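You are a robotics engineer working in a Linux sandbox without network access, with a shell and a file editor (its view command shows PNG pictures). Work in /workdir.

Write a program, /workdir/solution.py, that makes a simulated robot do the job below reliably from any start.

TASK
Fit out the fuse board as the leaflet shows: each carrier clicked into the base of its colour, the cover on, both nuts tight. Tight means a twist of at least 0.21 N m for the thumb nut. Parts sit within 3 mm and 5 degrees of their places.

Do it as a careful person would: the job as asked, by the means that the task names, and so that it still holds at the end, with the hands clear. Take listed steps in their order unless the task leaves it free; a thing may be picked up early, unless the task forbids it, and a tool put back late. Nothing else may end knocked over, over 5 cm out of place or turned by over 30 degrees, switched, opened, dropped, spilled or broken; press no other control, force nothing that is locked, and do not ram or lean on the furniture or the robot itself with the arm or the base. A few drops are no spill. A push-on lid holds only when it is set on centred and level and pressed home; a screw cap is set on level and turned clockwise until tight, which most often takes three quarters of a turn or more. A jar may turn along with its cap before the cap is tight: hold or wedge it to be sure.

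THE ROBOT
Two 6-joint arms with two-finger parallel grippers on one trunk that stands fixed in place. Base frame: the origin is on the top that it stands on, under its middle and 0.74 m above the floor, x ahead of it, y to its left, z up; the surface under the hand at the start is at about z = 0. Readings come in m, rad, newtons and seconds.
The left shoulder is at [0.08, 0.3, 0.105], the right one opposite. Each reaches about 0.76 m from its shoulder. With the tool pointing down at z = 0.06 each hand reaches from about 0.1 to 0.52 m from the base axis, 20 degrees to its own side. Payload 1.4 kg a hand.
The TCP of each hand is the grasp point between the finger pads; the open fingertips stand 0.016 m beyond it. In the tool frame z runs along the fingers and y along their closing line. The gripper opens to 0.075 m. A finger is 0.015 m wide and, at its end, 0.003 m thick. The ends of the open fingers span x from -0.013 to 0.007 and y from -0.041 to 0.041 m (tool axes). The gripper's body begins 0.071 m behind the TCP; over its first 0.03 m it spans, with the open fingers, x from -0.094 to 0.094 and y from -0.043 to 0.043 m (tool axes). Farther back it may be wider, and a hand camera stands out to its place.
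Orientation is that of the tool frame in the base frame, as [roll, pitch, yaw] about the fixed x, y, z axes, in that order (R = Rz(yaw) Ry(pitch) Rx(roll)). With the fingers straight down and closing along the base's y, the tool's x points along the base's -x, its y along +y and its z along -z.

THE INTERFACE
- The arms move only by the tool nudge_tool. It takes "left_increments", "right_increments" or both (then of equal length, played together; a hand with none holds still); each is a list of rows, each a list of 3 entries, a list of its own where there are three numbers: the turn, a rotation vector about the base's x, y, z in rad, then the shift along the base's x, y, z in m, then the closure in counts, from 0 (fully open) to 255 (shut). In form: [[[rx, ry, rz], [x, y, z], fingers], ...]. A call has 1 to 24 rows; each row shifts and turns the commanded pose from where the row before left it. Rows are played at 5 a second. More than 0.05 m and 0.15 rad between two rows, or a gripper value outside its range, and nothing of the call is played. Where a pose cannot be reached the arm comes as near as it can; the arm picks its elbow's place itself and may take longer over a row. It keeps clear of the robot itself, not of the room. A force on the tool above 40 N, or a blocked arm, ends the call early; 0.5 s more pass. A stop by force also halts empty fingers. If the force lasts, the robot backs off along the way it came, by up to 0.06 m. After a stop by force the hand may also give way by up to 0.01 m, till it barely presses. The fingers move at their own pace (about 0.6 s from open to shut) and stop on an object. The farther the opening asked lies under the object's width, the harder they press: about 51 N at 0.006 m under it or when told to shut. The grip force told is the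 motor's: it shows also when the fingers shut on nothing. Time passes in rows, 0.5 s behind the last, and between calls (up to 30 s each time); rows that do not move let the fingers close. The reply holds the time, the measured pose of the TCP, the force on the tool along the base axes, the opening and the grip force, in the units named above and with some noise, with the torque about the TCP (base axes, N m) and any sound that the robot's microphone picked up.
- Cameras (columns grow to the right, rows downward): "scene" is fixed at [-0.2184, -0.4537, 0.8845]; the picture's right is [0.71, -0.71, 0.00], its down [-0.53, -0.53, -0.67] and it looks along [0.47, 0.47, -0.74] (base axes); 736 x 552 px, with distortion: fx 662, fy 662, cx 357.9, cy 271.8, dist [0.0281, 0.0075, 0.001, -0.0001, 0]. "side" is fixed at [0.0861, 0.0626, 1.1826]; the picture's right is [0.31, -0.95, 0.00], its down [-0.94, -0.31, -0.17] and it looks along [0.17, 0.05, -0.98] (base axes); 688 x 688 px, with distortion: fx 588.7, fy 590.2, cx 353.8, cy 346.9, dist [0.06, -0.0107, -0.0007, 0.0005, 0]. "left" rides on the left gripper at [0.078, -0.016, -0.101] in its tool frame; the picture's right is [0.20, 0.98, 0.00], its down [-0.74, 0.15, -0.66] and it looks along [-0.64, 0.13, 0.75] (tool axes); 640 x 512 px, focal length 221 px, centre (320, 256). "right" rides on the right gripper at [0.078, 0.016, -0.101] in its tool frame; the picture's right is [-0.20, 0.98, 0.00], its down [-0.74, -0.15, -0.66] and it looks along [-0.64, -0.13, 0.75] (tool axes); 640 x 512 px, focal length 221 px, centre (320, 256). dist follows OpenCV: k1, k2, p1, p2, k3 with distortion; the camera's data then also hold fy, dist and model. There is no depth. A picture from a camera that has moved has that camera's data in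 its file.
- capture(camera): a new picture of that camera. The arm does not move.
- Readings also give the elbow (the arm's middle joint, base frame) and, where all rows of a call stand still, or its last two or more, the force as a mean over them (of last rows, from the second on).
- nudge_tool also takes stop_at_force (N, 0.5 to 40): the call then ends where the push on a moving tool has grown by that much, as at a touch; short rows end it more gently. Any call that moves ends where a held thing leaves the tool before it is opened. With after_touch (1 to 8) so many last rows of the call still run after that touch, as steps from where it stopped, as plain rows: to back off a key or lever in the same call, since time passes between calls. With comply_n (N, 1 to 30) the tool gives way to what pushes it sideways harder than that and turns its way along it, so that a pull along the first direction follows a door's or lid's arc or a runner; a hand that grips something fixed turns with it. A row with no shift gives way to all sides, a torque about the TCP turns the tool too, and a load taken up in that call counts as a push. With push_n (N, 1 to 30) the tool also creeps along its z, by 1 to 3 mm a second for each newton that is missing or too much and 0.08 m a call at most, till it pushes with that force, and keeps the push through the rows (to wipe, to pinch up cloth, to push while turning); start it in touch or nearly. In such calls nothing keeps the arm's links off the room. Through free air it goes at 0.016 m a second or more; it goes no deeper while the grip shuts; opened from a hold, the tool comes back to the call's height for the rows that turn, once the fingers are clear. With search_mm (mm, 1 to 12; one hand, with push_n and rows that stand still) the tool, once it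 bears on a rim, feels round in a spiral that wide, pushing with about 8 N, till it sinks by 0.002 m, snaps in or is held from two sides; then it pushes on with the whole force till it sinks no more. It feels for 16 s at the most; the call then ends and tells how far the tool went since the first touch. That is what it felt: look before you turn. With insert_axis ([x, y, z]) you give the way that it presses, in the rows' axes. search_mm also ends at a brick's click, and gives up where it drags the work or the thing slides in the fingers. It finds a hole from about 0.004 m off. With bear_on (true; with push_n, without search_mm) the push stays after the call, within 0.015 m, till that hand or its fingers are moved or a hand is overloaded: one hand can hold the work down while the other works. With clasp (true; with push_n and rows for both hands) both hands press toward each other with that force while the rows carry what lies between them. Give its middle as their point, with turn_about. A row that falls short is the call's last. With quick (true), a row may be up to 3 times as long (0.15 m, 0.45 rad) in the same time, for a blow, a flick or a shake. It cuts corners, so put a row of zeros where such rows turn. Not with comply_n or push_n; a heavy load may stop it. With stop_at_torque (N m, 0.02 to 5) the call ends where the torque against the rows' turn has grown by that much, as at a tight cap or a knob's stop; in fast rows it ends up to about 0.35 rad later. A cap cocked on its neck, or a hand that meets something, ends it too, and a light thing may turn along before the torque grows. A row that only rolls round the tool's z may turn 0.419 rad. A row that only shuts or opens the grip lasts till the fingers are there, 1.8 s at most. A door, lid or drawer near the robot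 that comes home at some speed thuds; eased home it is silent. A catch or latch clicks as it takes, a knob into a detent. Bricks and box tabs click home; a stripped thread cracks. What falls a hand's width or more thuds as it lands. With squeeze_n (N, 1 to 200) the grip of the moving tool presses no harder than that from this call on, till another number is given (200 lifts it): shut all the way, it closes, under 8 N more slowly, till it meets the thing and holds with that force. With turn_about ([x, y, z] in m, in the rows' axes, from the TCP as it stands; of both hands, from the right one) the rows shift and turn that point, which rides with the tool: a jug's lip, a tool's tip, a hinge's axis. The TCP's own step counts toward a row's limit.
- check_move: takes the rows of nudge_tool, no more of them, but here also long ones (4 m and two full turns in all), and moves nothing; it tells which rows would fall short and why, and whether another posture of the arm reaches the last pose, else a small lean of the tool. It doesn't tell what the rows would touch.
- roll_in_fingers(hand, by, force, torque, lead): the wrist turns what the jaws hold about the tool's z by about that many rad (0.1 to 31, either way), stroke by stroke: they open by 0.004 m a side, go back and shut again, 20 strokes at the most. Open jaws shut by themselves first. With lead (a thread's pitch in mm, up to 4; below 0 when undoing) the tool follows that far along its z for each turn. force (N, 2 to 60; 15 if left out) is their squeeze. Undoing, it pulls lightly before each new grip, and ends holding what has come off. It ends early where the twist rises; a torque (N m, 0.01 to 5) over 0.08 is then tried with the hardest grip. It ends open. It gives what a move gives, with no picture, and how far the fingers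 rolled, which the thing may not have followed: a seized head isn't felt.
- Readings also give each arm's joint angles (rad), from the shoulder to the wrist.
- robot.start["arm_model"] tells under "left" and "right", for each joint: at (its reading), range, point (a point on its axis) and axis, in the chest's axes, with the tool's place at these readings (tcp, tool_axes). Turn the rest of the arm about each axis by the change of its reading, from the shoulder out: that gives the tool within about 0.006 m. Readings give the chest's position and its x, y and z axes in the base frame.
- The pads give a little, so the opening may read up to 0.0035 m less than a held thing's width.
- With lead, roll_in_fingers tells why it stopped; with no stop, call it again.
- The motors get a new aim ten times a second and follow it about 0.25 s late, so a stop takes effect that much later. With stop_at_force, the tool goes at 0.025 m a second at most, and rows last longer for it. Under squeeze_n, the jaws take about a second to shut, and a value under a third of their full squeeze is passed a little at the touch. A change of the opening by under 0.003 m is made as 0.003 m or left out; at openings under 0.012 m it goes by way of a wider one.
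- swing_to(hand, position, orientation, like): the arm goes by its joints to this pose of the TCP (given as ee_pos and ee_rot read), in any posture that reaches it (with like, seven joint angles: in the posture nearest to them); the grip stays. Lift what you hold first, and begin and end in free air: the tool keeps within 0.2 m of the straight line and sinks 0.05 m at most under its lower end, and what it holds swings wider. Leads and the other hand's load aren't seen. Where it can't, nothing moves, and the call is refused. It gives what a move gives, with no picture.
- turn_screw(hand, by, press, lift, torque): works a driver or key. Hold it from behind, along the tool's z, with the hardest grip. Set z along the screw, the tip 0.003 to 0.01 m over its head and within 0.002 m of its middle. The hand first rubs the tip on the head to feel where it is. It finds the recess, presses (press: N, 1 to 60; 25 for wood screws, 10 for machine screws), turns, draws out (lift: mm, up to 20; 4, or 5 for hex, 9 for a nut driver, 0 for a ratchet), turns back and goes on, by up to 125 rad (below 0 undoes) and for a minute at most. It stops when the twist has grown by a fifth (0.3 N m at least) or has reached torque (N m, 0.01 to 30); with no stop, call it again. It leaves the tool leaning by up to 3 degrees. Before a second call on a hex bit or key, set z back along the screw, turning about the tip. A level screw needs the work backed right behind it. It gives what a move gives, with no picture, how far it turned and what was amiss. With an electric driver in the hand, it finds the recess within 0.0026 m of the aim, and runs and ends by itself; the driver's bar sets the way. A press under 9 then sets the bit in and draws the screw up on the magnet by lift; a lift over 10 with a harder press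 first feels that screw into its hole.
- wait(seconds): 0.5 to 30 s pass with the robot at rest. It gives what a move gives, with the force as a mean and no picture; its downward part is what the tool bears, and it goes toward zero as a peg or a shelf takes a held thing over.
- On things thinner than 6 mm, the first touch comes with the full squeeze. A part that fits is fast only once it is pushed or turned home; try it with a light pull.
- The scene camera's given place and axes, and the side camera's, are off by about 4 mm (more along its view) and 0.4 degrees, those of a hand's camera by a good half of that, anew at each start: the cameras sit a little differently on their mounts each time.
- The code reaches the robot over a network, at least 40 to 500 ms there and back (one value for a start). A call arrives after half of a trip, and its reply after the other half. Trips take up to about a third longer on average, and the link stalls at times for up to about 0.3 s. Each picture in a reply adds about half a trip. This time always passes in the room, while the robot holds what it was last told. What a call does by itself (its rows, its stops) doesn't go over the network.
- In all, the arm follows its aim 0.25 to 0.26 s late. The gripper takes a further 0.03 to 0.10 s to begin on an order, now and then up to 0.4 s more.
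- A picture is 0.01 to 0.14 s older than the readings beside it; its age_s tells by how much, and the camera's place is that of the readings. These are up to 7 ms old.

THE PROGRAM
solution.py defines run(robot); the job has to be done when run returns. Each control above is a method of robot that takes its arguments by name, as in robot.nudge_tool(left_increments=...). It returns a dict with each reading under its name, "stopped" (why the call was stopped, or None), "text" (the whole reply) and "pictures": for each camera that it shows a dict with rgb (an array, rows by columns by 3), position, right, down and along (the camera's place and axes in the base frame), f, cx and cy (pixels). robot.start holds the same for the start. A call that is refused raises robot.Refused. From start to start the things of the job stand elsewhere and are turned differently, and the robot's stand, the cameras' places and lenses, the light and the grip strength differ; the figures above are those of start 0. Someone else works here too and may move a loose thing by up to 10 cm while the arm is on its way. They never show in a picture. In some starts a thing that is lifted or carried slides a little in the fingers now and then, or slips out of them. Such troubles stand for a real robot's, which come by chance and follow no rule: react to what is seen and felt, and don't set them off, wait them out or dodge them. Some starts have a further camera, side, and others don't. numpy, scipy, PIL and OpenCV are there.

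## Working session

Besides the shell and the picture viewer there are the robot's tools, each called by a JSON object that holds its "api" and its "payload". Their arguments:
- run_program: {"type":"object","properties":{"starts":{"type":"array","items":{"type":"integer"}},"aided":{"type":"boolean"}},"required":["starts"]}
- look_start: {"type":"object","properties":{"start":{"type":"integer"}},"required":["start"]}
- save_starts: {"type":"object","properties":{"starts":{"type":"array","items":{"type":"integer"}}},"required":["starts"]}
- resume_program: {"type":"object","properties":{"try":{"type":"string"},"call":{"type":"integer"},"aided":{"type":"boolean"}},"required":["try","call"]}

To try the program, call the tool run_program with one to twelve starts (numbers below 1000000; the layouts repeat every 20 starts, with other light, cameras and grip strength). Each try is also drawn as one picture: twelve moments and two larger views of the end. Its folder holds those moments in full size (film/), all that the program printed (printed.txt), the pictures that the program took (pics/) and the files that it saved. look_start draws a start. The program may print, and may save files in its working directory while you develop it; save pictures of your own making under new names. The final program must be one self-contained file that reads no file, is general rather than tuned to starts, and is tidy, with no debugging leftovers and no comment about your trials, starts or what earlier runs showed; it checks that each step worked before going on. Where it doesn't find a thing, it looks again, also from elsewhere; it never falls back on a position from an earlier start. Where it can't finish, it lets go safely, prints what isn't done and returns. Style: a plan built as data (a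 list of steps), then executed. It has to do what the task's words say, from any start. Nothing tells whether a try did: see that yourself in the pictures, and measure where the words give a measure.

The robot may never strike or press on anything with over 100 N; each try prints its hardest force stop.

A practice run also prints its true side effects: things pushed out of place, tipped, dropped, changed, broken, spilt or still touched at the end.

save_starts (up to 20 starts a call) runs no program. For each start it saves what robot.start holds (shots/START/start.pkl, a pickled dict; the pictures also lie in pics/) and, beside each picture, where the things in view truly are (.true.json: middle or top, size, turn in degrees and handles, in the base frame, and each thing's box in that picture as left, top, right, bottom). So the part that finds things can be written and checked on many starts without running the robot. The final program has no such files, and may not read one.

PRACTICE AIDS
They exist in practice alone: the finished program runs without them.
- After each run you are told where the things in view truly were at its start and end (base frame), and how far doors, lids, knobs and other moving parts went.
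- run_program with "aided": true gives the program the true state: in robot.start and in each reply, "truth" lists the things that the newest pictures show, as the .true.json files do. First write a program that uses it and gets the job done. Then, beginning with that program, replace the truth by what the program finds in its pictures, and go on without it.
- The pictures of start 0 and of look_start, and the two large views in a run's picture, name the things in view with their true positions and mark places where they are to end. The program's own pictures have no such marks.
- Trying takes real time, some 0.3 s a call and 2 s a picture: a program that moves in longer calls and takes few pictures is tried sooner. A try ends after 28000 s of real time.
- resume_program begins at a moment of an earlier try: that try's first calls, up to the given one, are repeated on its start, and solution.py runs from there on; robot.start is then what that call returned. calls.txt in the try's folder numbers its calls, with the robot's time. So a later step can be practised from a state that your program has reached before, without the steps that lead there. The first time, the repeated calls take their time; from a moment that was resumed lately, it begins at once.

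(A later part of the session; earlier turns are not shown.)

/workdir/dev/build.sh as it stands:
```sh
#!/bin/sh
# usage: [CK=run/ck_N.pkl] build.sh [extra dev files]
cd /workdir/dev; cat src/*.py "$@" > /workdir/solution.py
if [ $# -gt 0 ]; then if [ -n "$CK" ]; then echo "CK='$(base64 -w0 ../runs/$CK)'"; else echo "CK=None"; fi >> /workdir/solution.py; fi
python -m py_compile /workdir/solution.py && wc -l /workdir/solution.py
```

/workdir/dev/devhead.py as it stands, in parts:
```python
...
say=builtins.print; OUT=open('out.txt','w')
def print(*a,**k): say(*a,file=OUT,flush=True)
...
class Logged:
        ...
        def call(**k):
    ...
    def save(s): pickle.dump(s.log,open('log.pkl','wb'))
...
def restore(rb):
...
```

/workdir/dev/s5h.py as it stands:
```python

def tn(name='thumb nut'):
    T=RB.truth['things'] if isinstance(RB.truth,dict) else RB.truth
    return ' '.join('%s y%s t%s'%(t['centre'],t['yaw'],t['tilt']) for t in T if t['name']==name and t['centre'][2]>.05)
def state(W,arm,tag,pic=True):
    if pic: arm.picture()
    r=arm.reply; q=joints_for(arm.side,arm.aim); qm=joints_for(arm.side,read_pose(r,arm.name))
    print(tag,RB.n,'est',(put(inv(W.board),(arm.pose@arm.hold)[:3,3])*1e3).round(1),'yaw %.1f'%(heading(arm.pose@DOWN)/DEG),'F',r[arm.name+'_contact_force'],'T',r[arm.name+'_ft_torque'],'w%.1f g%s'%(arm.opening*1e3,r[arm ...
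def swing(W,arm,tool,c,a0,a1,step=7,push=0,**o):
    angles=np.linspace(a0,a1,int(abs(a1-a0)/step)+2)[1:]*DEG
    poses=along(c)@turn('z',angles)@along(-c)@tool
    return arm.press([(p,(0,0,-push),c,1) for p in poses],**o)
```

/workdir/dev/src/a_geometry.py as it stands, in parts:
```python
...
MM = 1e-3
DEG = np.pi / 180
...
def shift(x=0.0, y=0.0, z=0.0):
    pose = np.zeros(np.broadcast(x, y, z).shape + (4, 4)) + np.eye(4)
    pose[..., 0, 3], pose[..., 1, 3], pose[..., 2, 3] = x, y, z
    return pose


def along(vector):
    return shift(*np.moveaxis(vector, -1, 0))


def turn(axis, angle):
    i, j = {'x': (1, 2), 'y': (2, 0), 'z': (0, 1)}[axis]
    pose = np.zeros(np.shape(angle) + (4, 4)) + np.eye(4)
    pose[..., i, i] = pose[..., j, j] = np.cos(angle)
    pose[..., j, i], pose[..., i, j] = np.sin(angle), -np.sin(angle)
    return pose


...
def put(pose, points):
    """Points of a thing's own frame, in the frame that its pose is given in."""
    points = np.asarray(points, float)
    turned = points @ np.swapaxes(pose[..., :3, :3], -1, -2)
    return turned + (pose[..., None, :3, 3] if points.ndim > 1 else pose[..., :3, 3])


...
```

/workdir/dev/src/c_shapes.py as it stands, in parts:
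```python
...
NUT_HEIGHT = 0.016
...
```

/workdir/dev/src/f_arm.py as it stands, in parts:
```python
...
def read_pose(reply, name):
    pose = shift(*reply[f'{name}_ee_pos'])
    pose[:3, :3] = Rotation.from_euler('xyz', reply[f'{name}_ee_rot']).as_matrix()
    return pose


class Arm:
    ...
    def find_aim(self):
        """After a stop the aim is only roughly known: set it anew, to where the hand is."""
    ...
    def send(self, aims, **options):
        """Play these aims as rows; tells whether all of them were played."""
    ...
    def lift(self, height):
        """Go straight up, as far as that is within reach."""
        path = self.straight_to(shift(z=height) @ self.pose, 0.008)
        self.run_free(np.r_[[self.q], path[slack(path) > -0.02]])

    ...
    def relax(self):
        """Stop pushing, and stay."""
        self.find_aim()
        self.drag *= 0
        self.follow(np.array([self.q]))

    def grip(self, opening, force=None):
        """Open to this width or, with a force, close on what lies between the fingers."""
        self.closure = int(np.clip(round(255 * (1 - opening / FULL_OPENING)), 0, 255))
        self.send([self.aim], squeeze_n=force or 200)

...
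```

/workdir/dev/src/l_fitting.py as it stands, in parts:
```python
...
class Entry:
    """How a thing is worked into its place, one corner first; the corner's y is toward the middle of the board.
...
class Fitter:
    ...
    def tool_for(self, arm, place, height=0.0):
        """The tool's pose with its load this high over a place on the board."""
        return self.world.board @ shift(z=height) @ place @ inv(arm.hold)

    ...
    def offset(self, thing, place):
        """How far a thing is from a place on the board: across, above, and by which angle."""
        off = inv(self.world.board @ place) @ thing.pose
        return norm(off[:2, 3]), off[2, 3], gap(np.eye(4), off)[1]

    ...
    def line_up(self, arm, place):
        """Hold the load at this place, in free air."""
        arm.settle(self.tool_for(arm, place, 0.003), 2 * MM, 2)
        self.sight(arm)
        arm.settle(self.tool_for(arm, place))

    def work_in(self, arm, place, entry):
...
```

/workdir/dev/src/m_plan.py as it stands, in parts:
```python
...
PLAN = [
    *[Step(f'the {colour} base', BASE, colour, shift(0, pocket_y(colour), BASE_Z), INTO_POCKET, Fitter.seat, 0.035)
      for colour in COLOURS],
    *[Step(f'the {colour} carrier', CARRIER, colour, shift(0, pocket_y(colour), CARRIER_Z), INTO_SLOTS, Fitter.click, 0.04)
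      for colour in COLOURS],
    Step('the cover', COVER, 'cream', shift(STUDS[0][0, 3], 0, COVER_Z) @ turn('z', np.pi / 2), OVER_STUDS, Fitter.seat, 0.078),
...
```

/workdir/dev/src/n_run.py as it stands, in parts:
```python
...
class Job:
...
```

{"api": "resume_program", "payload": {"try": "027_start0", "call": 747, "aided": true}}

```text
start 0: the program ran to its end; ended at 1294 s after 73 calls; force stops 0; side effects: fb nut1 is still touched; picture: runs/028_start0/film.png
truly, at the start (base frame, m): fuse base middle [0.328, 0.2, 0.012], turned -174.0 degrees; fuse base middle [0.317, 0.031, 0.012], turned 106.0 degrees; fuse base middle [0.258, 0.14, 0.012], turned 115.0 degrees; fuse base middle [0.465, 0.286, 0.012], turned 13.0 degrees; fuse base middle [0.227, 0.194, 0.012], turned 94.0 degrees; fuse base middle [0.263, 0.279, 0.012], turned 80.0 degrees; fuse cover middle [0.346, 0.507, 0.032], turned 164.0 degrees; fuse carrier middle [0.189, -0.115, 0.011], turned 2.0 degrees; fuse carrier middle [0.313, -0.052, 0.011], turned -38.0 degrees; fuse carrier middle [0.225, -0.043, 0.011], turned 3.0 degrees; fuse carrier middle [0.184, 0.104, 0.011], turned 55.0 degrees; fuse carrier middle [0.354, -0.403, 0.011], turned 87.0 degrees; fuse carrier middle [0.139, -0.042, 0.011], turned -41.0 degrees; thumb nut middle [0.191, -0.318, 0.008], turned 20.0 degrees; thumb nut middle [0.121, -0.183, 0.008], turned 101.0 degrees; carrier holder middle [0.375, -0.235, 0.01], turned -90.0 degrees
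truly, at the end (base frame, m): fuse base middle [0.483, 0.147, 0.044], turned -90.0 degrees; fuse base middle [0.483, 0.109, 0.044], turned 90.0 degrees; fuse base middle [0.483, 0.07, 0.044], turned 90.0 degrees; fuse base middle [0.483, 0.031, 0.044], turned 90.0 degrees; fuse base middle [0.483, -0.008, 0.044], turned 90.0 degrees; fuse base middle [0.483, -0.047, 0.044], turned 90.0 degrees; fuse cover middle [0.483, 0.051, 0.075], turned 90.0 degrees; fuse carrier middle [0.483, 0.148, 0.062], turned -90.0 degrees; fuse carrier middle [0.483, 0.109, 0.062], turned -90.0 degrees; fuse carrier middle [0.483, 0.07, 0.062], turned -91.0 degrees; fuse carrier middle [0.483, 0.031, 0.062], turned 90.0 degrees; fuse carrier middle [0.483, -0.008, 0.062], turned -90.0 degrees; fuse carrier middle [0.483, -0.047, 0.062], turned 90.0 degrees; thumb nut middle [0.191, -0.318, 0.008], turned 20.0 degrees; thumb nut middle [0.483, 0.182, 0.096], turned 119.0 degrees; leaflet middle [0.668, 0.072, 0.133], turned -91.0 degrees
```

```bash
cd /workdir/dev && cut -c1-350 ../runs/028_start0/out.txt | tail -16
```

```text
turned 788 est [ -0.4 134.   97.6] yaw -74.1 F [-2.8, -0.5, -0.1] T [0.02, -0.02, 0.05] w29.4 g13.3 lag [ 0.1  1.2 -0.9  1.   0.6  0.6] [0.483, 0.182, 0.097] y-103.0 t0
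     [16.04  0.4   6.37  0.59  4.35 -1.8 ]
turned 793 est [ -0.4 134.2  96.4] yaw -73.9 F [-8.0, 0.5, -0.5] T [0.02, -0.11, 0.09] w29.4 g12.6 lag [ 0.1  0.9 -0.6  0.7  0.5  0.6] [0.483, 0.182, 0.097] y169.0 t0
     [11.68  0.38  4.58  0.39  3.16 -1.34]
turned 798 est [ -0.6 134.3  96.2] yaw -73.8 F [-4.2, -0.1, -0.2] T [0.03, -0.02, 0.0] w29.2 g12.4 lag [ 0.1  1.2 -1.2  1.3  0.6  0.9] [0.483, 0.182, 0.097] y83.0 t0
     [19.86  0.37  8.74  0.82  5.42 -2.25]
turned 803 est [ -0.7 133.5  96.1] yaw -74.2 F [-6.4, -0.5, 0.5] T [0.03, -0.18, 0.08] w28.8 g11.7 lag [ 0.1  1.3 -1.4  1.4  0.3  0.5] [0.483, 0.182, 0.097] y0.0 t0
     [21.44  0.13  9.63  1.    5.84 -2.36]
turned 808 est [ -0.5 134.1  96.2] yaw -74.2 F [-3.6, -0.5, -0.4] T [0.04, -0.01, 0.05] w28.8 g13.6 lag [-0.   1.  -0.9  0.9  0.2  0.2] [0.483, 0.182, 0.096] y-90.0 t0
     [14.68 -0.25  6.26  0.72  3.98 -1.6 ]
turned 813 est [ -0.2 133.7  95.8] yaw -74.1 F [-4.9, 0.2, -0.2] T [0.02, 0.01, 0.13] w28.8 g13.7 lag [ 0.   1.  -1.   1.1  0.2  0.4] [0.483, 0.182, 0.096] y-179.0 t0
     [16.36  0.02  7.28  0.78  4.46 -1.82]
   [817 1292s] stopped in row 12 (left hand): the torque grew by the amount asked; the commanded pose is now the measured one
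turned 818 est [ -0.9 132.9  96.3] yaw -46.3 F [1.6, 0.4, 3.2] T [0.1, -0.04, 0.0] w28.8 g13.6 lag [0. 0. 0. 0. 0. 0.] [0.483, 0.182, 0.096] y119.0 t0
     [-0.  0. -0. -0.  0. -0.]
wait 820 est [ -1.  132.9  96.3] yaw -46.3 F [2.3, -0.2, 1.4] T [0.07, 0.04, -0.01] w28.5 g13.5 lag [ 0.  0. -0.  0.  0.  0.] [0.483, 0.182, 0.096] y119.0 t0
```

```bash
cd /workdir/dev && cat > s5.py <<'E'

def run(robot):
    global RB
    RB=rb=Logged(robot)
    try:
        W,tag=restore(rb); J=Job(W); F=J.fitter; st=PLAN[13]; arm=W.arms[0]; arm.aim_known=False; arm.closure=255; rb.n=820; arm.bias*=0
        arm.call('wait',seconds=.5); arm.aim=read_pose(arm.reply,'left'); arm.aim_known=True; arm.grip(0)
        c=(arm.aim@arm.hold)[:3,3]; A0=arm.aim
        for a in (2,4,6,8,10,12,14,17,20,24,28,32,36,40):
            A=along(c)@turn('z',-a*DEG)@along(-c)@A0
            if not arm.send([A]*5): break
            state(W,arm,'a%d'%a)
    except Exception as e: print(traceback.format_exc()); say(repr(e))
    finally: rb.save()
E
CK=026_start0/ck_664.pkl ./build.sh devhead.py spy.py s5h.py s5.py
```

```text
2223 /workdir/solution.py
```

{"api": "resume_program", "payload": {"try": "028_start0", "call": 820, "aided": true}}

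```text
start 0: the program ran to its end; ended at 1321 s after 30 calls; force stops 0; side effects: fb nut1 is still touched; picture: runs/029_start0/film.png
truly, at the start (base frame, m): fuse base middle [0.328, 0.2, 0.012], turned -174.0 degrees; fuse base middle [0.317, 0.031, 0.012], turned 106.0 degrees; fuse base middle [0.258, 0.14, 0.012], turned 115.0 degrees; fuse base middle [0.465, 0.286, 0.012], turned 13.0 degrees; fuse base middle [0.227, 0.194, 0.012], turned 94.0 degrees; fuse base middle [0.263, 0.279, 0.012], turned 80.0 degrees; fuse cover middle [0.346, 0.507, 0.032], turned 164.0 degrees; fuse carrier middle [0.189, -0.115, 0.011], turned 2.0 degrees; fuse carrier middle [0.313, -0.052, 0.011], turned -38.0 degrees; fuse carrier middle [0.225, -0.043, 0.011], turned 3.0 degrees; fuse carrier middle [0.184, 0.104, 0.011], turned 55.0 degrees; fuse carrier middle [0.354, -0.403, 0.011], turned 87.0 degrees; fuse carrier middle [0.139, -0.042, 0.011], turned -41.0 degrees; thumb nut middle [0.191, -0.318, 0.008], turned 20.0 degrees; thumb nut middle [0.121, -0.183, 0.008], turned 101.0 degrees; carrier holder middle [0.375, -0.235, 0.01], turned -90.0 degrees
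truly, at the end (base frame, m): fuse base middle [0.483, 0.147, 0.044], turned -90.0 degrees; fuse base middle [0.483, 0.109, 0.044], turned 90.0 degrees; fuse base middle [0.483, 0.07, 0.044], turned 90.0 degrees; fuse base middle [0.483, 0.031, 0.044], turned 90.0 degrees; fuse base middle [0.483, -0.008, 0.044], turned 90.0 degrees; fuse base middle [0.483, -0.047, 0.044], turned 90.0 degrees; fuse cover middle [0.483, 0.051, 0.075], turned 90.0 degrees; fuse carrier middle [0.483, 0.148, 0.062], turned -90.0 degrees; fuse carrier middle [0.483, 0.109, 0.062], turned -90.0 degrees; fuse carrier middle [0.483, 0.07, 0.062], turned -91.0 degrees; fuse carrier middle [0.483, 0.031, 0.062], turned 90.0 degrees; fuse carrier middle [0.483, -0.008, 0.062], turned -90.0 degrees; fuse carrier middle [0.483, -0.047, 0.062], turned 90.0 degrees; thumb nut middle [0.191, -0.318, 0.008], turned 20.0 degrees; thumb nut middle [0.483, 0.182, 0.096], turned 86.0 degrees; leaflet middle [0.668, 0.072, 0.133], turned -91.0 degrees
```

```bash
cd /workdir/dev && cut -c1-350 ../runs/029_start0/out.txt | tail -18
```

```text
a2 824 est [ -0.9 133.5  96.5] yaw -46.7 F [-1.5, -0.9, 0.0] T [-0.04, 0.03, 0.07] w28.1 g47.7 lag [ 0.1  0.6 -0.9  1.   0.7  1.7] [0.483, 0.182, 0.096] y118.0 t0
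a4 826 est [ -0.9 133.5  96.5] yaw -48.4 F [-3.0, -0.9, -0.4] T [-0.07, 0.0, 0.14] w28.1 g48.3 lag [ 0.   0.7 -1.2  1.3  0.7  1.9] [0.483, 0.182, 0.096] y117.0 t0
a6 828 est [ -0.9 133.6  96.5] yaw -50.6 F [-2.9, -1.5, -0.5] T [-0.07, 0.03, 0.12] w28.1 g48.1 lag [-0.   0.9 -1.4  1.6  0.5  1.8] [0.483, 0.182, 0.096] y114.0 t0
a8 830 est [ -0.8 133.6  96.4] yaw -52.2 F [-3.6, -0.1, -1.1] T [-0.07, 0.09, 0.12] w28.1 g48.5 lag [-0.   1.  -1.6  1.9  0.7  2.2] [0.483, 0.182, 0.096] y113.0 t0
a10 832 est [ -0.8 133.8  96.5] yaw -54.4 F [-2.8, -1.1, 0.2] T [-0.04, -0.02, 0.14] w28.1 g48.5 lag [ 0.1  0.7 -1.   1.2  0.8  2.1] [0.483, 0.182, 0.096] y111.0 t0
a12 834 est [ -0.9 133.6  96.4] yaw -56.3 F [-3.3, 0.5, -0.8] T [-0.06, 0.14, 0.18] w28.1 g47.7 lag [ 0.2  0.7 -1.1  1.3  1.1  2.3] [0.483, 0.182, 0.096] y109.0 t0
a14 836 est [ -0.6 133.7  96.6] yaw -58.4 F [-2.5, -0.1, -0.8] T [-0.06, 0.08, 0.19] w28.3 g48.5 lag [ 0.1  0.8 -1.2  1.5  1.   2.2] [0.483, 0.182, 0.096] y107.0 t0
a17 838 est [ -0.5 133.9  96.6] yaw -61.1 F [-1.8, 0.6, 0.6] T [0.04, 0.12, 0.23] w28.3 g48.5 lag [ 0.   1.  -1.5  1.9  0.9  2.5] [0.483, 0.182, 0.096] y104.0 t0
a20 840 est [ -0.5 133.6  96.6] yaw -64.2 F [-2.6, -0.7, 0.3] T [0.02, 0.2, 0.25] w28.3 g49.0 lag [ 0.2  1.  -1.5  1.9  1.1  2.7] [0.483, 0.182, 0.096] y101.0 t0
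a24 842 est [ -0.6 133.9  96.4] yaw -68.0 F [-2.3, -0.8, 0.3] T [0.07, 0.08, 0.26] w28.3 g48.7 lag [-0.   1.2 -1.9  2.2  0.7  2.7] [0.483, 0.182, 0.096] y98.0 t0
a28 844 est [ -0.7 133.8  96.6] yaw -71.7 F [-3.8, -0.7, 0.3] T [0.04, 0.09, 0.3] w28.3 g48.6 lag [ 0.1  1.  -1.3  1.8  0.9  3.1] [0.483, 0.182, 0.096] y94.0 t0
a32 846 est [ -0.6 134.1  96.7] yaw -75.2 F [-2.8, -0.7, -0.2] T [0.01, 0.23, 0.32] w28.3 g48.9 lag [-0.1  1.  -1.3  1.8  0.6  3.4] [0.483, 0.182, 0.096] y91.0 t0
a36 848 est [ -0.6 134.3  96.7] yaw -79.2 F [-2.8, -1.7, -0.2] T [0.06, 0.23, 0.41] w28.3 g49.4 lag [-0.1  1.1 -1.5  2.   0.5  3.4] [0.483, 0.182, 0.096] y88.0 t0
a40 850 est [ -0.8 134.1  96.8] yaw -82.5 F [-2.4, -1.7, -0.1] T [0.13, 0.31, 0.47] w28.3 g49.9 lag [-0.1  1.5 -2.1  2.6  0.6  4.3] [0.483, 0.182, 0.096] y86.0 t0
```

```bash
cd /workdir/dev && cat > s5.py <<'E'

def run(robot):
    global RB
    RB=rb=Logged(robot)
    try:
        W,tag=restore(rb); J=Job(W); F=J.fitter; st=PLAN[13]; arm=W.arms[0]; arm.aim_known=False; arm.closure=255; rb.n=850; arm.bias*=0
        place=st.place@turn('z',75*DEG); c=put(W.board,place[:3,3]); tool=shift(z=.001)@F.tool_for(arm,place)
        arm.call('wait',seconds=.5); arm.find_aim(); arm.grip(.038); arm.told=np.array([arm.q,np.zeros(6)])
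        swing(W,arm,tool,c,-50,45,step=8); arm.grip(0); state(W,arm,'shut'); a=45
        for k in range(12):
            if not swing(W,arm,tool,c,a,a-8,step=3): break
            a-=8; arm.send([arm.aim]*3); state(W,arm,'a%d'%a)
    except Exception as e: print(traceback.format_exc()); say(repr(e))
    finally: rb.save()
E
CK=026_start0/ck_664.pkl ./build.sh devhead.py spy.py s5h.py s5.py
```

```text
2223 /workdir/solution.py
```

{"api": "resume_program", "payload": {"try": "029_start0", "call": 850, "aided": true}}

```text
start 0: the program ran to its end; ended at 1358 s after 42 calls; force stops 0; side effects: fb nut1 is still touched; picture: runs/030_start0/film.png
truly, at the start (base frame, m): fuse base middle [0.328, 0.2, 0.012], turned -174.0 degrees; fuse base middle [0.317, 0.031, 0.012], turned 106.0 degrees; fuse base middle [0.258, 0.14, 0.012], turned 115.0 degrees; fuse base middle [0.465, 0.286, 0.012], turned 13.0 degrees; fuse base middle [0.227, 0.194, 0.012], turned 94.0 degrees; fuse base middle [0.263, 0.279, 0.012], turned 80.0 degrees; fuse cover middle [0.346, 0.507, 0.032], turned 164.0 degrees; fuse carrier middle [0.189, -0.115, 0.011], turned 2.0 degrees; fuse carrier middle [0.313, -0.052, 0.011], turned -38.0 degrees; fuse carrier middle [0.225, -0.043, 0.011], turned 3.0 degrees; fuse carrier middle [0.184, 0.104, 0.011], turned 55.0 degrees; fuse carrier middle [0.354, -0.403, 0.011], turned 87.0 degrees; fuse carrier middle [0.139, -0.042, 0.011], turned -41.0 degrees; thumb nut middle [0.191, -0.318, 0.008], turned 20.0 degrees; thumb nut middle [0.121, -0.183, 0.008], turned 101.0 degrees; carrier holder middle [0.375, -0.235, 0.01], turned -90.0 degrees
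truly, at the end (base frame, m): fuse base middle [0.483, 0.147, 0.044], turned -90.0 degrees; fuse base middle [0.483, 0.109, 0.044], turned 90.0 degrees; fuse base middle [0.483, 0.07, 0.044], turned 90.0 degrees; fuse base middle [0.483, 0.031, 0.044], turned 90.0 degrees; fuse base middle [0.483, -0.008, 0.044], turned 90.0 degrees; fuse base middle [0.483, -0.047, 0.044], turned 90.0 degrees; fuse cover middle [0.483, 0.051, 0.075], turned 90.0 degrees; fuse carrier middle [0.483, 0.148, 0.062], turned -90.0 degrees; fuse carrier middle [0.483, 0.109, 0.062], turned -90.0 degrees; fuse carrier middle [0.483, 0.07, 0.062], turned -91.0 degrees; fuse carrier middle [0.483, 0.031, 0.062], turned 90.0 degrees; fuse carrier middle [0.483, -0.008, 0.062], turned -90.0 degrees; fuse carrier middle [0.483, -0.047, 0.062], turned 90.0 degrees; thumb nut middle [0.191, -0.318, 0.008], turned 20.0 degrees; thumb nut middle [0.483, 0.182, 0.096], turned 83.0 degrees; leaflet middle [0.668, 0.072, 0.133], turned -91.0 degrees
```

```bash
cd /workdir/dev && cut -c1-350 ../runs/030_start0/out.txt | tail -18
```

```text
shut 856 est [  0.6 132.2  97.1] yaw 15.3 F [-1.6, 1.3, -0.1] T [0.03, 0.04, -0.1] w28.3 g51.2 lag [-0.2  0.7 -0.8  0.8 -0.2 -0.4] [0.483, 0.182, 0.096] y86.0 t0
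a37 859 est [  1.3 132.4  97.3] yaw 10.1 F [2.1, -2.0, 1.8] T [-0.14, 0.13, 0.38] w28.1 g50.9 lag [ 0.2 -0.7  0.6 -0.7  1.1  2.6] [0.483, 0.182, 0.096] y86.0 t0
a29 862 est [  2.1 132.1  97.3] yaw 3.4 F [3.8, -1.5, 2.0] T [-0.09, 0.14, 0.49] w28.8 g50.4 lag [ 0.2 -0.6  0.4 -0.3  1.4  3.7] [0.483, 0.182, 0.096] y85.0 t0
a21 865 est [  3.  132.   97.1] yaw -6.3 F [2.7, -2.0, 1.0] T [0.01, 0.05, 0.33] w29.0 g50.8 lag [ 0.2 -1.   1.  -0.5  1.1  2.3] [0.483, 0.182, 0.096] y85.0 t0
a13 868 est [  3.4 131.4  97.1] yaw -15.8 F [0.6, -0.6, -1.0] T [-0.01, 0.07, 0.08] w28.3 g50.5 lag [ 0.2 -0.8  0.5  0.1  0.6  0.9] [0.483, 0.182, 0.096] y85.0 t0
a5 871 est [  2.6 131.3  97.1] yaw -21.1 F [-1.0, -1.3, -1.2] T [-0.18, 0.12, 0.4] w28.3 g51.5 lag [ 0.2  0.3 -0.8  1.4  1.1  3.3] [0.483, 0.182, 0.096] y84.0 t0
a-3 874 est [  1.3 131.7  97.2] yaw -29.0 F [-2.7, -0.3, -0.4] T [-0.01, 0.05, 0.48] w28.8 g50.9 lag [ 0.1  0.6 -0.7  1.   0.7  3.3] [0.483, 0.182, 0.096] y84.0 t0
a-11 877 est [  0.  132.4  97. ] yaw -38.1 F [-2.9, -0.1, 0.0] T [-0.01, 0.02, 0.34] w29.0 g50.9 lag [ 0.3  0.6 -0.6  0.6  1.2  2.5] [0.483, 0.182, 0.096] y84.0 t0
a-19 880 est [ -0.3 133.1  97. ] yaw -47.3 F [-2.8, -0.2, 0.1] T [-0.01, 0.08, 0.09] w28.3 g51.0 lag [ 0.3  0.8 -0.8  0.7  1.2  1.4] [0.483, 0.182, 0.096] y84.0 t0
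a-27 883 est [ -0.6 133.5  97.3] yaw -53.1 F [-3.2, -0.4, -0.3] T [-0.04, 0.1, 0.43] w28.3 g51.1 lag [ 0.2  0.5 -0.3  0.3  1.4  3.2] [0.483, 0.182, 0.096] y83.0 t0
a-35 886 est [ -1.6 134.3  97.3] yaw -60.6 F [-2.6, -1.1, 1.0] T [-0.02, 0.13, 0.42] w28.8 g50.6 lag [-0.1  0.8 -0.8  0.6  0.8  3.4] [0.483, 0.182, 0.096] y83.0 t0
a-43 889 est [ -1.6 135.3  97.5] yaw -70.2 F [-4.7, -0.2, 0.5] T [0.07, -0.01, 0.26] w28.8 g51.0 lag [ 0.   0.6 -0.4 -0.   1.2  2. ] [0.483, 0.182, 0.096] y83.0 t0
a-51 892 est [ -0.7 136.4  97.3] yaw -78.9 F [-5.2, -0.3, -0.5] T [0.16, -0.19, 0.19] w28.1 g51.2 lag [-0.   0.4 -0.1 -0.2  1.3  1.3] [0.483, 0.182, 0.096] y83.0 t0
```

```bash
cd /workdir/dev && cat > s5.py <<'E'

def run(robot):
    global RB
    RB=rb=Logged(robot)
    try:
        W,tag=restore(rb); J=Job(W); F=J.fitter; st=PLAN[13]; arm=W.arms[0]
        place=st.place@turn('z',75*DEG)
        sp=[((r*np.cos(a),r*np.sin(a),-16.5),(0,0),(0,0,2),1) for r,a in zip(np.linspace(1,3.5,16),np.arange(16)*50*DEG)]
        E=Entry((0,0,-NUT_HEIGHT/2),[((0,0,-23),(0,0),(0,0,0),0),((0,0,-16.5),(0,0),(0,0,2),2),*sp,((0,0,-14),(0,0),(0,0,2),1),((0,0,-6),(0,0),(0,0,2),4)],0,[])
        for meth in ('wiggle','search'):
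          for x,y in ((0,0),(2.5,0),(-2.5,0),(0,2.5),(0,-2.5),(2,2)):
            pl=shift(x*MM,y*MM)@place
            if meth=='wiggle': F.work_in(arm,pl,E)
            else:
                F.line_up(arm,shift(z=.021)@pl); arm.send([arm.aim]*2,push_n=5,search_mm=4,insert_axis=[0,0,-1])
            state(W,arm,'>> %s %s %s t%.0f'%(meth,x,y,rb.last['t']))
            arm.relax(); arm.lift(.024-F.offset(arm.load,place)[1])
    except Exception as e: print(traceback.format_exc()); say(repr(e))
    finally: rb.save()
E
CK=026_start0/ck_664.pkl ./build.sh devhead.py spy.py s5h.py s5.py
```

```text
2228 /workdir/solution.py
```

{"api": "resume_program", "payload": {"try": "026_start0", "call": 664, "aided": true}}

```text
start 0: the program ran to its end; ended at 1214 s after 121 calls; force stops 0; side effects: fb nut1 is still touched; picture: runs/031_start0/film.png
truly, at the start (base frame, m): fuse base middle [0.328, 0.2, 0.012], turned -174.0 degrees; fuse base middle [0.317, 0.031, 0.012], turned 106.0 degrees; fuse base middle [0.258, 0.14, 0.012], turned 115.0 degrees; fuse base middle [0.465, 0.286, 0.012], turned 13.0 degrees; fuse base middle [0.227, 0.194, 0.012], turned 94.0 degrees; fuse base middle [0.263, 0.279, 0.012], turned 80.0 degrees; fuse cover middle [0.346, 0.507, 0.032], turned 164.0 degrees; fuse carrier middle [0.189, -0.115, 0.011], turned 2.0 degrees; fuse carrier middle [0.313, -0.052, 0.011], turned -38.0 degrees; fuse carrier middle [0.225, -0.043, 0.011], turned 3.0 degrees; fuse carrier middle [0.184, 0.104, 0.011], turned 55.0 degrees; fuse carrier middle [0.354, -0.403, 0.011], turned 87.0 degrees; fuse carrier middle [0.139, -0.042, 0.011], turned -41.0 degrees; thumb nut middle [0.191, -0.318, 0.008], turned 20.0 degrees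; thumb nut middle [0.121, -0.183, 0.008], turned 101.0 degrees; carrier holder middle [0.375, -0.235, 0.01], turned -90.0 degrees
truly, at the end (base frame, m): fuse base middle [0.483, 0.147, 0.044], turned -90.0 degrees; fuse base middle [0.483, 0.109, 0.044], turned 90.0 degrees; fuse base middle [0.483, 0.07, 0.044], turned 90.0 degrees; fuse base middle [0.483, 0.031, 0.044], turned 90.0 degrees; fuse base middle [0.483, -0.008, 0.044], turned 90.0 degrees; fuse base middle [0.483, -0.047, 0.044], turned 90.0 degrees; fuse cover middle [0.482, 0.051, 0.075], turned 90.0 degrees; fuse carrier middle [0.483, 0.148, 0.062], turned -90.0 degrees; fuse carrier middle [0.483, 0.109, 0.062], turned -90.0 degrees; fuse carrier middle [0.483, 0.07, 0.062], turned -91.0 degrees; fuse carrier middle [0.483, 0.031, 0.062], turned 90.0 degrees; fuse carrier middle [0.483, -0.008, 0.062], turned -90.0 degrees; fuse carrier middle [0.483, -0.047, 0.062], turned 90.0 degrees; thumb nut middle [0.191, -0.318, 0.008], turned 20.0 degrees; thumb nut middle [0.483, 0.182, 0.102], turned 163.0 degrees; leaflet middle [0.668, 0.072, 0.133], turned -91.0 degrees
```

```bash
cd /workdir/dev && grep -v offs ../runs/031_start0/out.txt | sed 's/ F \[.*lag \[[^]]*\]//' | cut -c1-260
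```

```text
  meas 666#1 bf1 85/86/86 hold [ 1.27 -0.12  2.01 -0.06  0.65  0.01] w29.0 rel [ -0.3 131.  122.8] b nut [0.481, 0.182, 0.124] y177.0 t1
>> wiggle 0 0 t988 671 est [ -1.2 132.6 113.2] yaw -29.3 [0.48, 0.184, 0.115] y177.0 t0
  meas 676#3 bf1 82/82/82 hold [ 0.9   0.13  2.54 -0.1   0.44  0.03] w29.0 rel [  3.1 132.3 126.1] b nut [0.484, 0.183, 0.127] y177.0 t0
>> wiggle 2.5 0 t1000 681 est [  2.6 132.9 100.6] yaw -28.8 [0.483, 0.182, 0.102] y177.0 t0
  meas 686#5 bf1 80/79/79 hold [ 1.38 -0.08  2.11  0.03 -0.36 -0.05] w29.0 rel [ -2.4 131.8 121.2] b nut [0.479, 0.182, 0.122] y177.0 t0
>> wiggle -2.5 0 t1012 691 est [ -3.9 132.1 113. ] yaw -29.4 [0.478, 0.184, 0.115] y177.0 t0
  meas 696#7 bf1 82/82/82 hold [ 1.56 -0.22  1.94  0.06 -0.7  -0.06] w29.0 rel [  0.2 134.5 125.7] b nut [0.481, 0.185, 0.127] y177.0 t0
>> wiggle 0 2.5 t1023 701 est [  0.3 135.5 113.4] yaw -29.4 [0.482, 0.186, 0.115] y177.0 t1
  meas 705#9 bf1 85/85/85 hold [ 1.81 -0.15  1.55  0.16 -0.68 -0.13] w29.0 rel [ -0.5 129.1 124.4] b nut [0.481, 0.18, 0.125] y177.0 t0
>> wiggle 0 -2.5 t1034 709 est [  0.5 129.4 101.6] yaw -29.3 [0.483, 0.182, 0.102] y177.0 t0
  meas 713#11 bf1 81/82/82 hold [ 2.   -0.18  1.76  0.39 -1.82 -0.23] w29.0 rel [  2.6 133.3 120.9] b nut [0.484, 0.184, 0.122] y176.0 t0
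>> wiggle 2 2 t1045 718 est [  1.2 134.9 113.3] yaw -29.4 [0.483, 0.186, 0.115] y177.0 t1
  meas 723#13 bf1 82/82/82 hold [ 2.27 -0.34  1.45  0.17 -2.03 -0.09] w29.0 rel [  0.3 131.9 125.7] b nut [0.482, 0.183, 0.126] y176.0 t0
   [726 1069s] the left tool went since the first touch: [-0.0013, 0.001, -0.0016]
>> search 0 0 t1069 727 est [  0.7 133.7  99.6] yaw -30.5 [0.483, 0.182, 0.102] y174.0 t0
  meas 733#15 bf1 80/82/82 hold [ 2.74 -0.14  1.16  0.06 -3.74  0.03] w28.5 rel [  0.7 131.9 101.7] b nut [0.483, 0.182, 0.102] y171.0 t0
   [737 1098s] the left tool went since the first touch: [-0.0009, 0.0009, -0.0014]
>> search 2.5 0 t1098 738 est [  0.7 133.6  99.1] yaw -30.4 [0.483, 0.182, 0.102] y164.0 t0
  meas 744#17 bf1 82/83/82 hold [ 2.9  -0.09  1.34 -0.11 -4.64  0.04] w28.3 rel [  0.7 131.9 101.7] b nut [0.483, 0.182, 0.102] y165.0 t0
   [748 1126s] the left tool went since the first touch: [-0.0006, 0.001, -0.0012]
>> search -2.5 0 t1126 749 est [  1.  134.   98.8] yaw -31.4 [0.483, 0.182, 0.102] y163.0 t0
  meas 755#19 bf1 84/84/85 hold [ 3.38 -0.17  1.09 -0.4  -5.94  0.18] w28.3 rel [  0.3 132.2 102.2] b nut [0.483, 0.182, 0.102] y165.0 t0
   [759 1154s] the left tool went since the first touch: [-0.0009, 0.0007, -0.0012]
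>> search 0 2.5 t1154 760 est [  0.1 133.8  98.9] yaw -30.7 [0.483, 0.182, 0.102] y163.0 t0
  meas 766#21 bf1 82/83/83 hold [ 3.65 -0.14  1.46 -0.34 -7.45  0.17] w28.3 rel [  0.2 132.1 102. ] b nut [0.483, 0.182, 0.102] y165.0 t0
   [770 1182s] the left tool went since the first touch: [-0.0001, -0.0001, -0.0007]
>> search 0 -2.5 t1182 771 est [  0.2 131.   99.3] yaw -29.5 [0.483, 0.182, 0.102] y165.0 t0
  meas 777#23 bf1 79/80/80 hold [ 3.94 -0.07  1.61 -0.63 -9.18  0.32] w28.3 rel [  0.2 132.3 101.9] b nut [0.483, 0.182, 0.102] y165.0 t0
   [781 1210s] the left tool went since the first touch: [-0.0007, 0.0008, -0.0011]
>> search 2 2 t1210 782 est [  0.6 134.2  98.9] yaw -30.5 [0.483, 0.182, 0.102] y163.0 t0
```

```bash
cd /workdir/dev && wc -l src/*.py && cat src/l_fitting.py src/m_plan.py src/n_run.py
```

```text
   177 src/a_geometry.py
   144 src/b_robot.py
   223 src/c_shapes.py
   219 src/d_vision.py
    95 src/e_calibration.py
   165 src/f_arm.py
   156 src/g_finding.py
   161 src/h_world.py
   192 src/i_looking.py
   232 src/j_planning.py
   147 src/k_handling.py
   111 src/l_fitting.py
    64 src/m_plan.py
    37 src/n_run.py
  2123 total


# ---------------------------------------------------------------------------- fitting things to the board

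@dataclass
class Entry:
    """How a thing is worked into its place, one corner first; the corner's y is toward the middle of the board.

    A move gives that corner's offset from its own place (mm), the thing's tilt toward the corner, along x and
    along y (degrees), the push toward the corner (N) and a number of rows. The first move is in free air. The
    thing is in once it is less than `sunk` over its place; else it is tried again, at the next of the shifts (mm).
    """
    corner: tuple
    moves: list
    sunk: float
    shifts: list


class Fitter:
    """Sets held things into their places on the board."""

    def __init__(self, world, scout, hands):
        self.world, self.scout, self.hands = world, scout, hands

    def tool_for(self, arm, place, height=0.0):
        """The tool's pose with its load this high over a place on the board."""
        return self.world.board @ shift(z=height) @ place @ inv(arm.hold)

    def sight(self, arm):
        """One picture gives both the board and the load."""
        self.scout.measure_hold(arm, self.scout.glance(arm))

    def offset(self, thing, place):
        """How far a thing is from a place on the board: across, above, and by which angle."""
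        off = inv(self.world.board @ place) @ thing.pose
        return norm(off[:2, 3]), off[2, 3], gap(np.eye(4), off)[1]

    def hover(self, arm, step):
        """Bring the load over its place, the way round that suits the arm, and tell that place."""
        eases = Planner(self.world, arm.load, step).fitting_eases(arm, inv(arm.hold), arm.held_by.width)
        if eases.max() < Planner.LEAST:
            raise Trouble('it cannot be fitted as it is held')
        place = step.place @ step.turns[eases.argmax()]
        self.scout.bring(arm, self.hands.readings(arm, self.tool_for(arm, place, step.hover)))
        self.sight(arm)
        return place

    def line_up(self, arm, place):
        """Hold the load at this place, in free air."""
        arm.settle(self.tool_for(arm, place, 0.003), 2 * MM, 2)
        self.sight(arm)
        arm.settle(self.tool_for(arm, place))

    def work_in(self, arm, place, entry):
        corner = np.multiply(entry.corner, (1, -np.sign(place[1, 3]) or 1, 1))
        toward, stages, board = np.copysign(1, corner), [], self.world.board
        for offset, tilts, push, rows in entry.moves:
            point = place[:3, 3] + corner + toward * offset * MM
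            tilt = turn('y', toward[0] * tilts[0] * DEG) @ turn('x', -toward[1] * tilts[1] * DEG)
            pose = along(point) @ tilt @ along(-corner - place[:3, 3]) @ place
            if rows:
                at = point if any(tilts) else put(pose, corner * (0, 0, 1))
                stages.append((self.tool_for(arm, pose), board[:3, :3] @ (toward * push), put(board, at), rows))
            else:
                self.line_up(arm, pose)
        if not arm.press(stages):
            raise Trouble('the hand was stopped')

    def enter(self, arm, step):
        """Get the load well into its place, and tell that place."""
        place = self.hover(arm, step)
        for x, y in step.entry.shifts:
            self.work_in(arm, shift(x * MM, y * MM) @ place, step.entry)
            if self.offset(arm.load, place)[1] < step.entry.sunk:
                return place
            arm.relax()
            arm.lift(0.008)
        raise Trouble('it does not go in')

    def push_down(self, arm, place, force):
        """Push the load home where it is, and ease off again."""
        tool = shift(z=-self.offset(arm.load, place)[1]) @ arm.pose
        point = arm.load.pose[:3, 3]
        arm.press([(tool, (0, 0, -push), point, rows) for push, rows in ((force, 5), (force, 2), (2, 4))])

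    def leave(self, arm, place):
        """Let go of the load, rise, and see that it stays in its place."""
        thing = arm.load
        arm.relax()
        self.hands.let_go(arm, 0.005)
        thing.pose = self.world.board @ place
        arm.lift(0.03)
        view = self.scout.glance(arm)
        seen = self.scout.locate(view, thing, self.scout.hiding(arm, thing), 2, 2)
        across, above, angle = self.offset(thing, place)
        if not seen or max(across, above) > 0.004 or angle > 5 * DEG:
            thing.loose = True
            raise Trouble('it does not sit right')
        thing.pose = self.world.board @ place

    def seat(self, arm, step):
        self.leave(arm, self.enter(arm, step))

    def click(self, arm, step):
        place, arm.heard = self.enter(arm, step), ''
        for force in (22, 26, 30):
            if 'snap' not in arm.heard:
                self.push_down(arm, place, force)
        if 'snap' not in arm.heard:
            raise Trouble('it does not click')
        self.leave(arm, place)


# ---------------------------------------------------------------------------- the plan

@dataclass(eq=False)
class Step:
    """A thing, its place on the board and how it is fitted; how high it hovers first, and the ways round it may sit."""
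    name: str
    kind: Kind
    colour: str
    place: np.ndarray
    entry: Entry
    fit: callable
    hover: float
    turns: np.ndarray = field(default_factory=lambda: HALF_TURNS)
    sweep: int = 0

    def places(self, world):
        return world.board @ self.place @ self.turns


BASE_Z = 0.044
CARRIER_Z = BASE_Z + (BASE_SIZE[2] + CARRIER_SIZE[2]) / 2
COVER_Z = 0.0425
NUT_Z = COVER_Z + HOOD[2][1] + NUT_HEIGHT / 2

INTO_POCKET = Entry(BASE_SIZE / 2 * (-1, 1, -1), [
    ((-3.5, -3.5, -13), (8, 8), (0, 0, 0), 0),
    ((-3.5, -3.5, -6), (8, 8), (0, 0, 1.5), 3),
    ((0, 0, -7), (8, 8), (4, 4, 2), 4),
    ((0, 0, -4), (8, 0), (3, 3, 4), 4),
    ((0, 0, -1), (0, 0), (3, 1, 5), 4),
    ((0, 0, 0), (0, 0), (0, 0, 10), 3),
    ((0, 0, 0), (0, 0), (0, 0, 3), 2),
], 0.003, [(0, 0), (2, 0), (-2, 0), (0, 0)])

INTO_SLOTS = Entry((0, BLADE_SIZE[1] / 2, -CARRIER_SIZE[2] / 2 - BLADE_SIZE[2]), [
    ((0, -2.5, -17), (0, 8), (0, 0, 0), 0),
    ((0, -2.5, -10), (0, 8), (0, 0, 2), 3),
    ((0, 0, -9), (0, 8), (0, 2.5, 3), 3),
    ((0, 0, -7), (0, 0), (0, 1.5, 5), 3),
    ((0, 0, -6), (0, 0), (0, 0, 6), 1),
], 0.0105, [(0, 0), (-1.5, 0), (1.5, 0), (0, 0), (-3, 0), (3, 0)])

OVER_STUDS = Entry((0, HOLE_X, -1e-6), [
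    ((0, 0, -25), (0, 0), (0, 0, 0), 0),
    ((0, 0, -17), (0, 0), (0, 0, 2), 3),
    ((0, 0, 0), (0, 0), (0, 0, 3), 6),
], 0.004, [(0, 0), (0, 0), (1.5, 0), (-1.5, 0), (0, 1.5), (0, -1.5)])

ONTO_STUD = Entry((0, 0.003, -NUT_HEIGHT / 2), [
    ((0, 0, -23), (0, 0), (0, 0, 0), 0),
    ((0, 0, -15), (0, 0), (0, 0, 3), 3),
], 0.017, [(0, 0)])

PLAN = [
    *[Step(f'the {colour} base', BASE, colour, shift(0, pocket_y(colour), BASE_Z), INTO_POCKET, Fitter.seat, 0.035)
      for colour in COLOURS],
    *[Step(f'the {colour} carrier', CARRIER, colour, shift(0, pocket_y(colour), CARRIER_Z), INTO_SLOTS, Fitter.click, 0.04)
      for colour in COLOURS],
    Step('the cover', COVER, 'cream', shift(STUDS[0][0, 3], 0, COVER_Z) @ turn('z', np.pi / 2), OVER_STUDS, Fitter.seat, 0.078),
    *[Step(f'the {side} nut', NUT, 'brass', stud @ shift(z=NUT_Z), ONTO_STUD, Fitter.seat, 0.035, ALL_ROUND, 2)
      for side, stud in zip(SIDES, STUDS)],
]


# ---------------------------------------------------------------------------- doing the job

class Job:
    ATTEMPTS = 10

    def __init__(self, world):
        self.world, self.scout = world, Scout(world)
        self.hands = Hands(world, self.scout)
        self.fitter = Fitter(world, self.scout, self.hands)

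    def attempt(self, name, action, *arguments):
        """Do something, again and again if it goes wrong; tells whether it was done."""
        for _ in range(self.ATTEMPTS):
            try:
                action(*arguments)
                return True
            except (Trouble, self.world.robot.Refused) as trouble:
                print(f'{name}: {trouble}')
                self.hands.recover()
        return False

    def look_over(self):
        self.scout.lock_on()
        self.scout.survey()

    def fit(self, step):
        step.fit(self.fitter, self.hands.fetch(step), step)


def run(robot):
    job, left = Job(World(robot)), list(PLAN)
    if job.attempt('looking over the bench', job.look_over):
        while left and job.attempt(left[0].name, job.fit, left[0]):
            left.pop(0)
    print('Not done: ' + ', '.join(step.name for step in left) if left else 'The fuse board is fitted out.')
```

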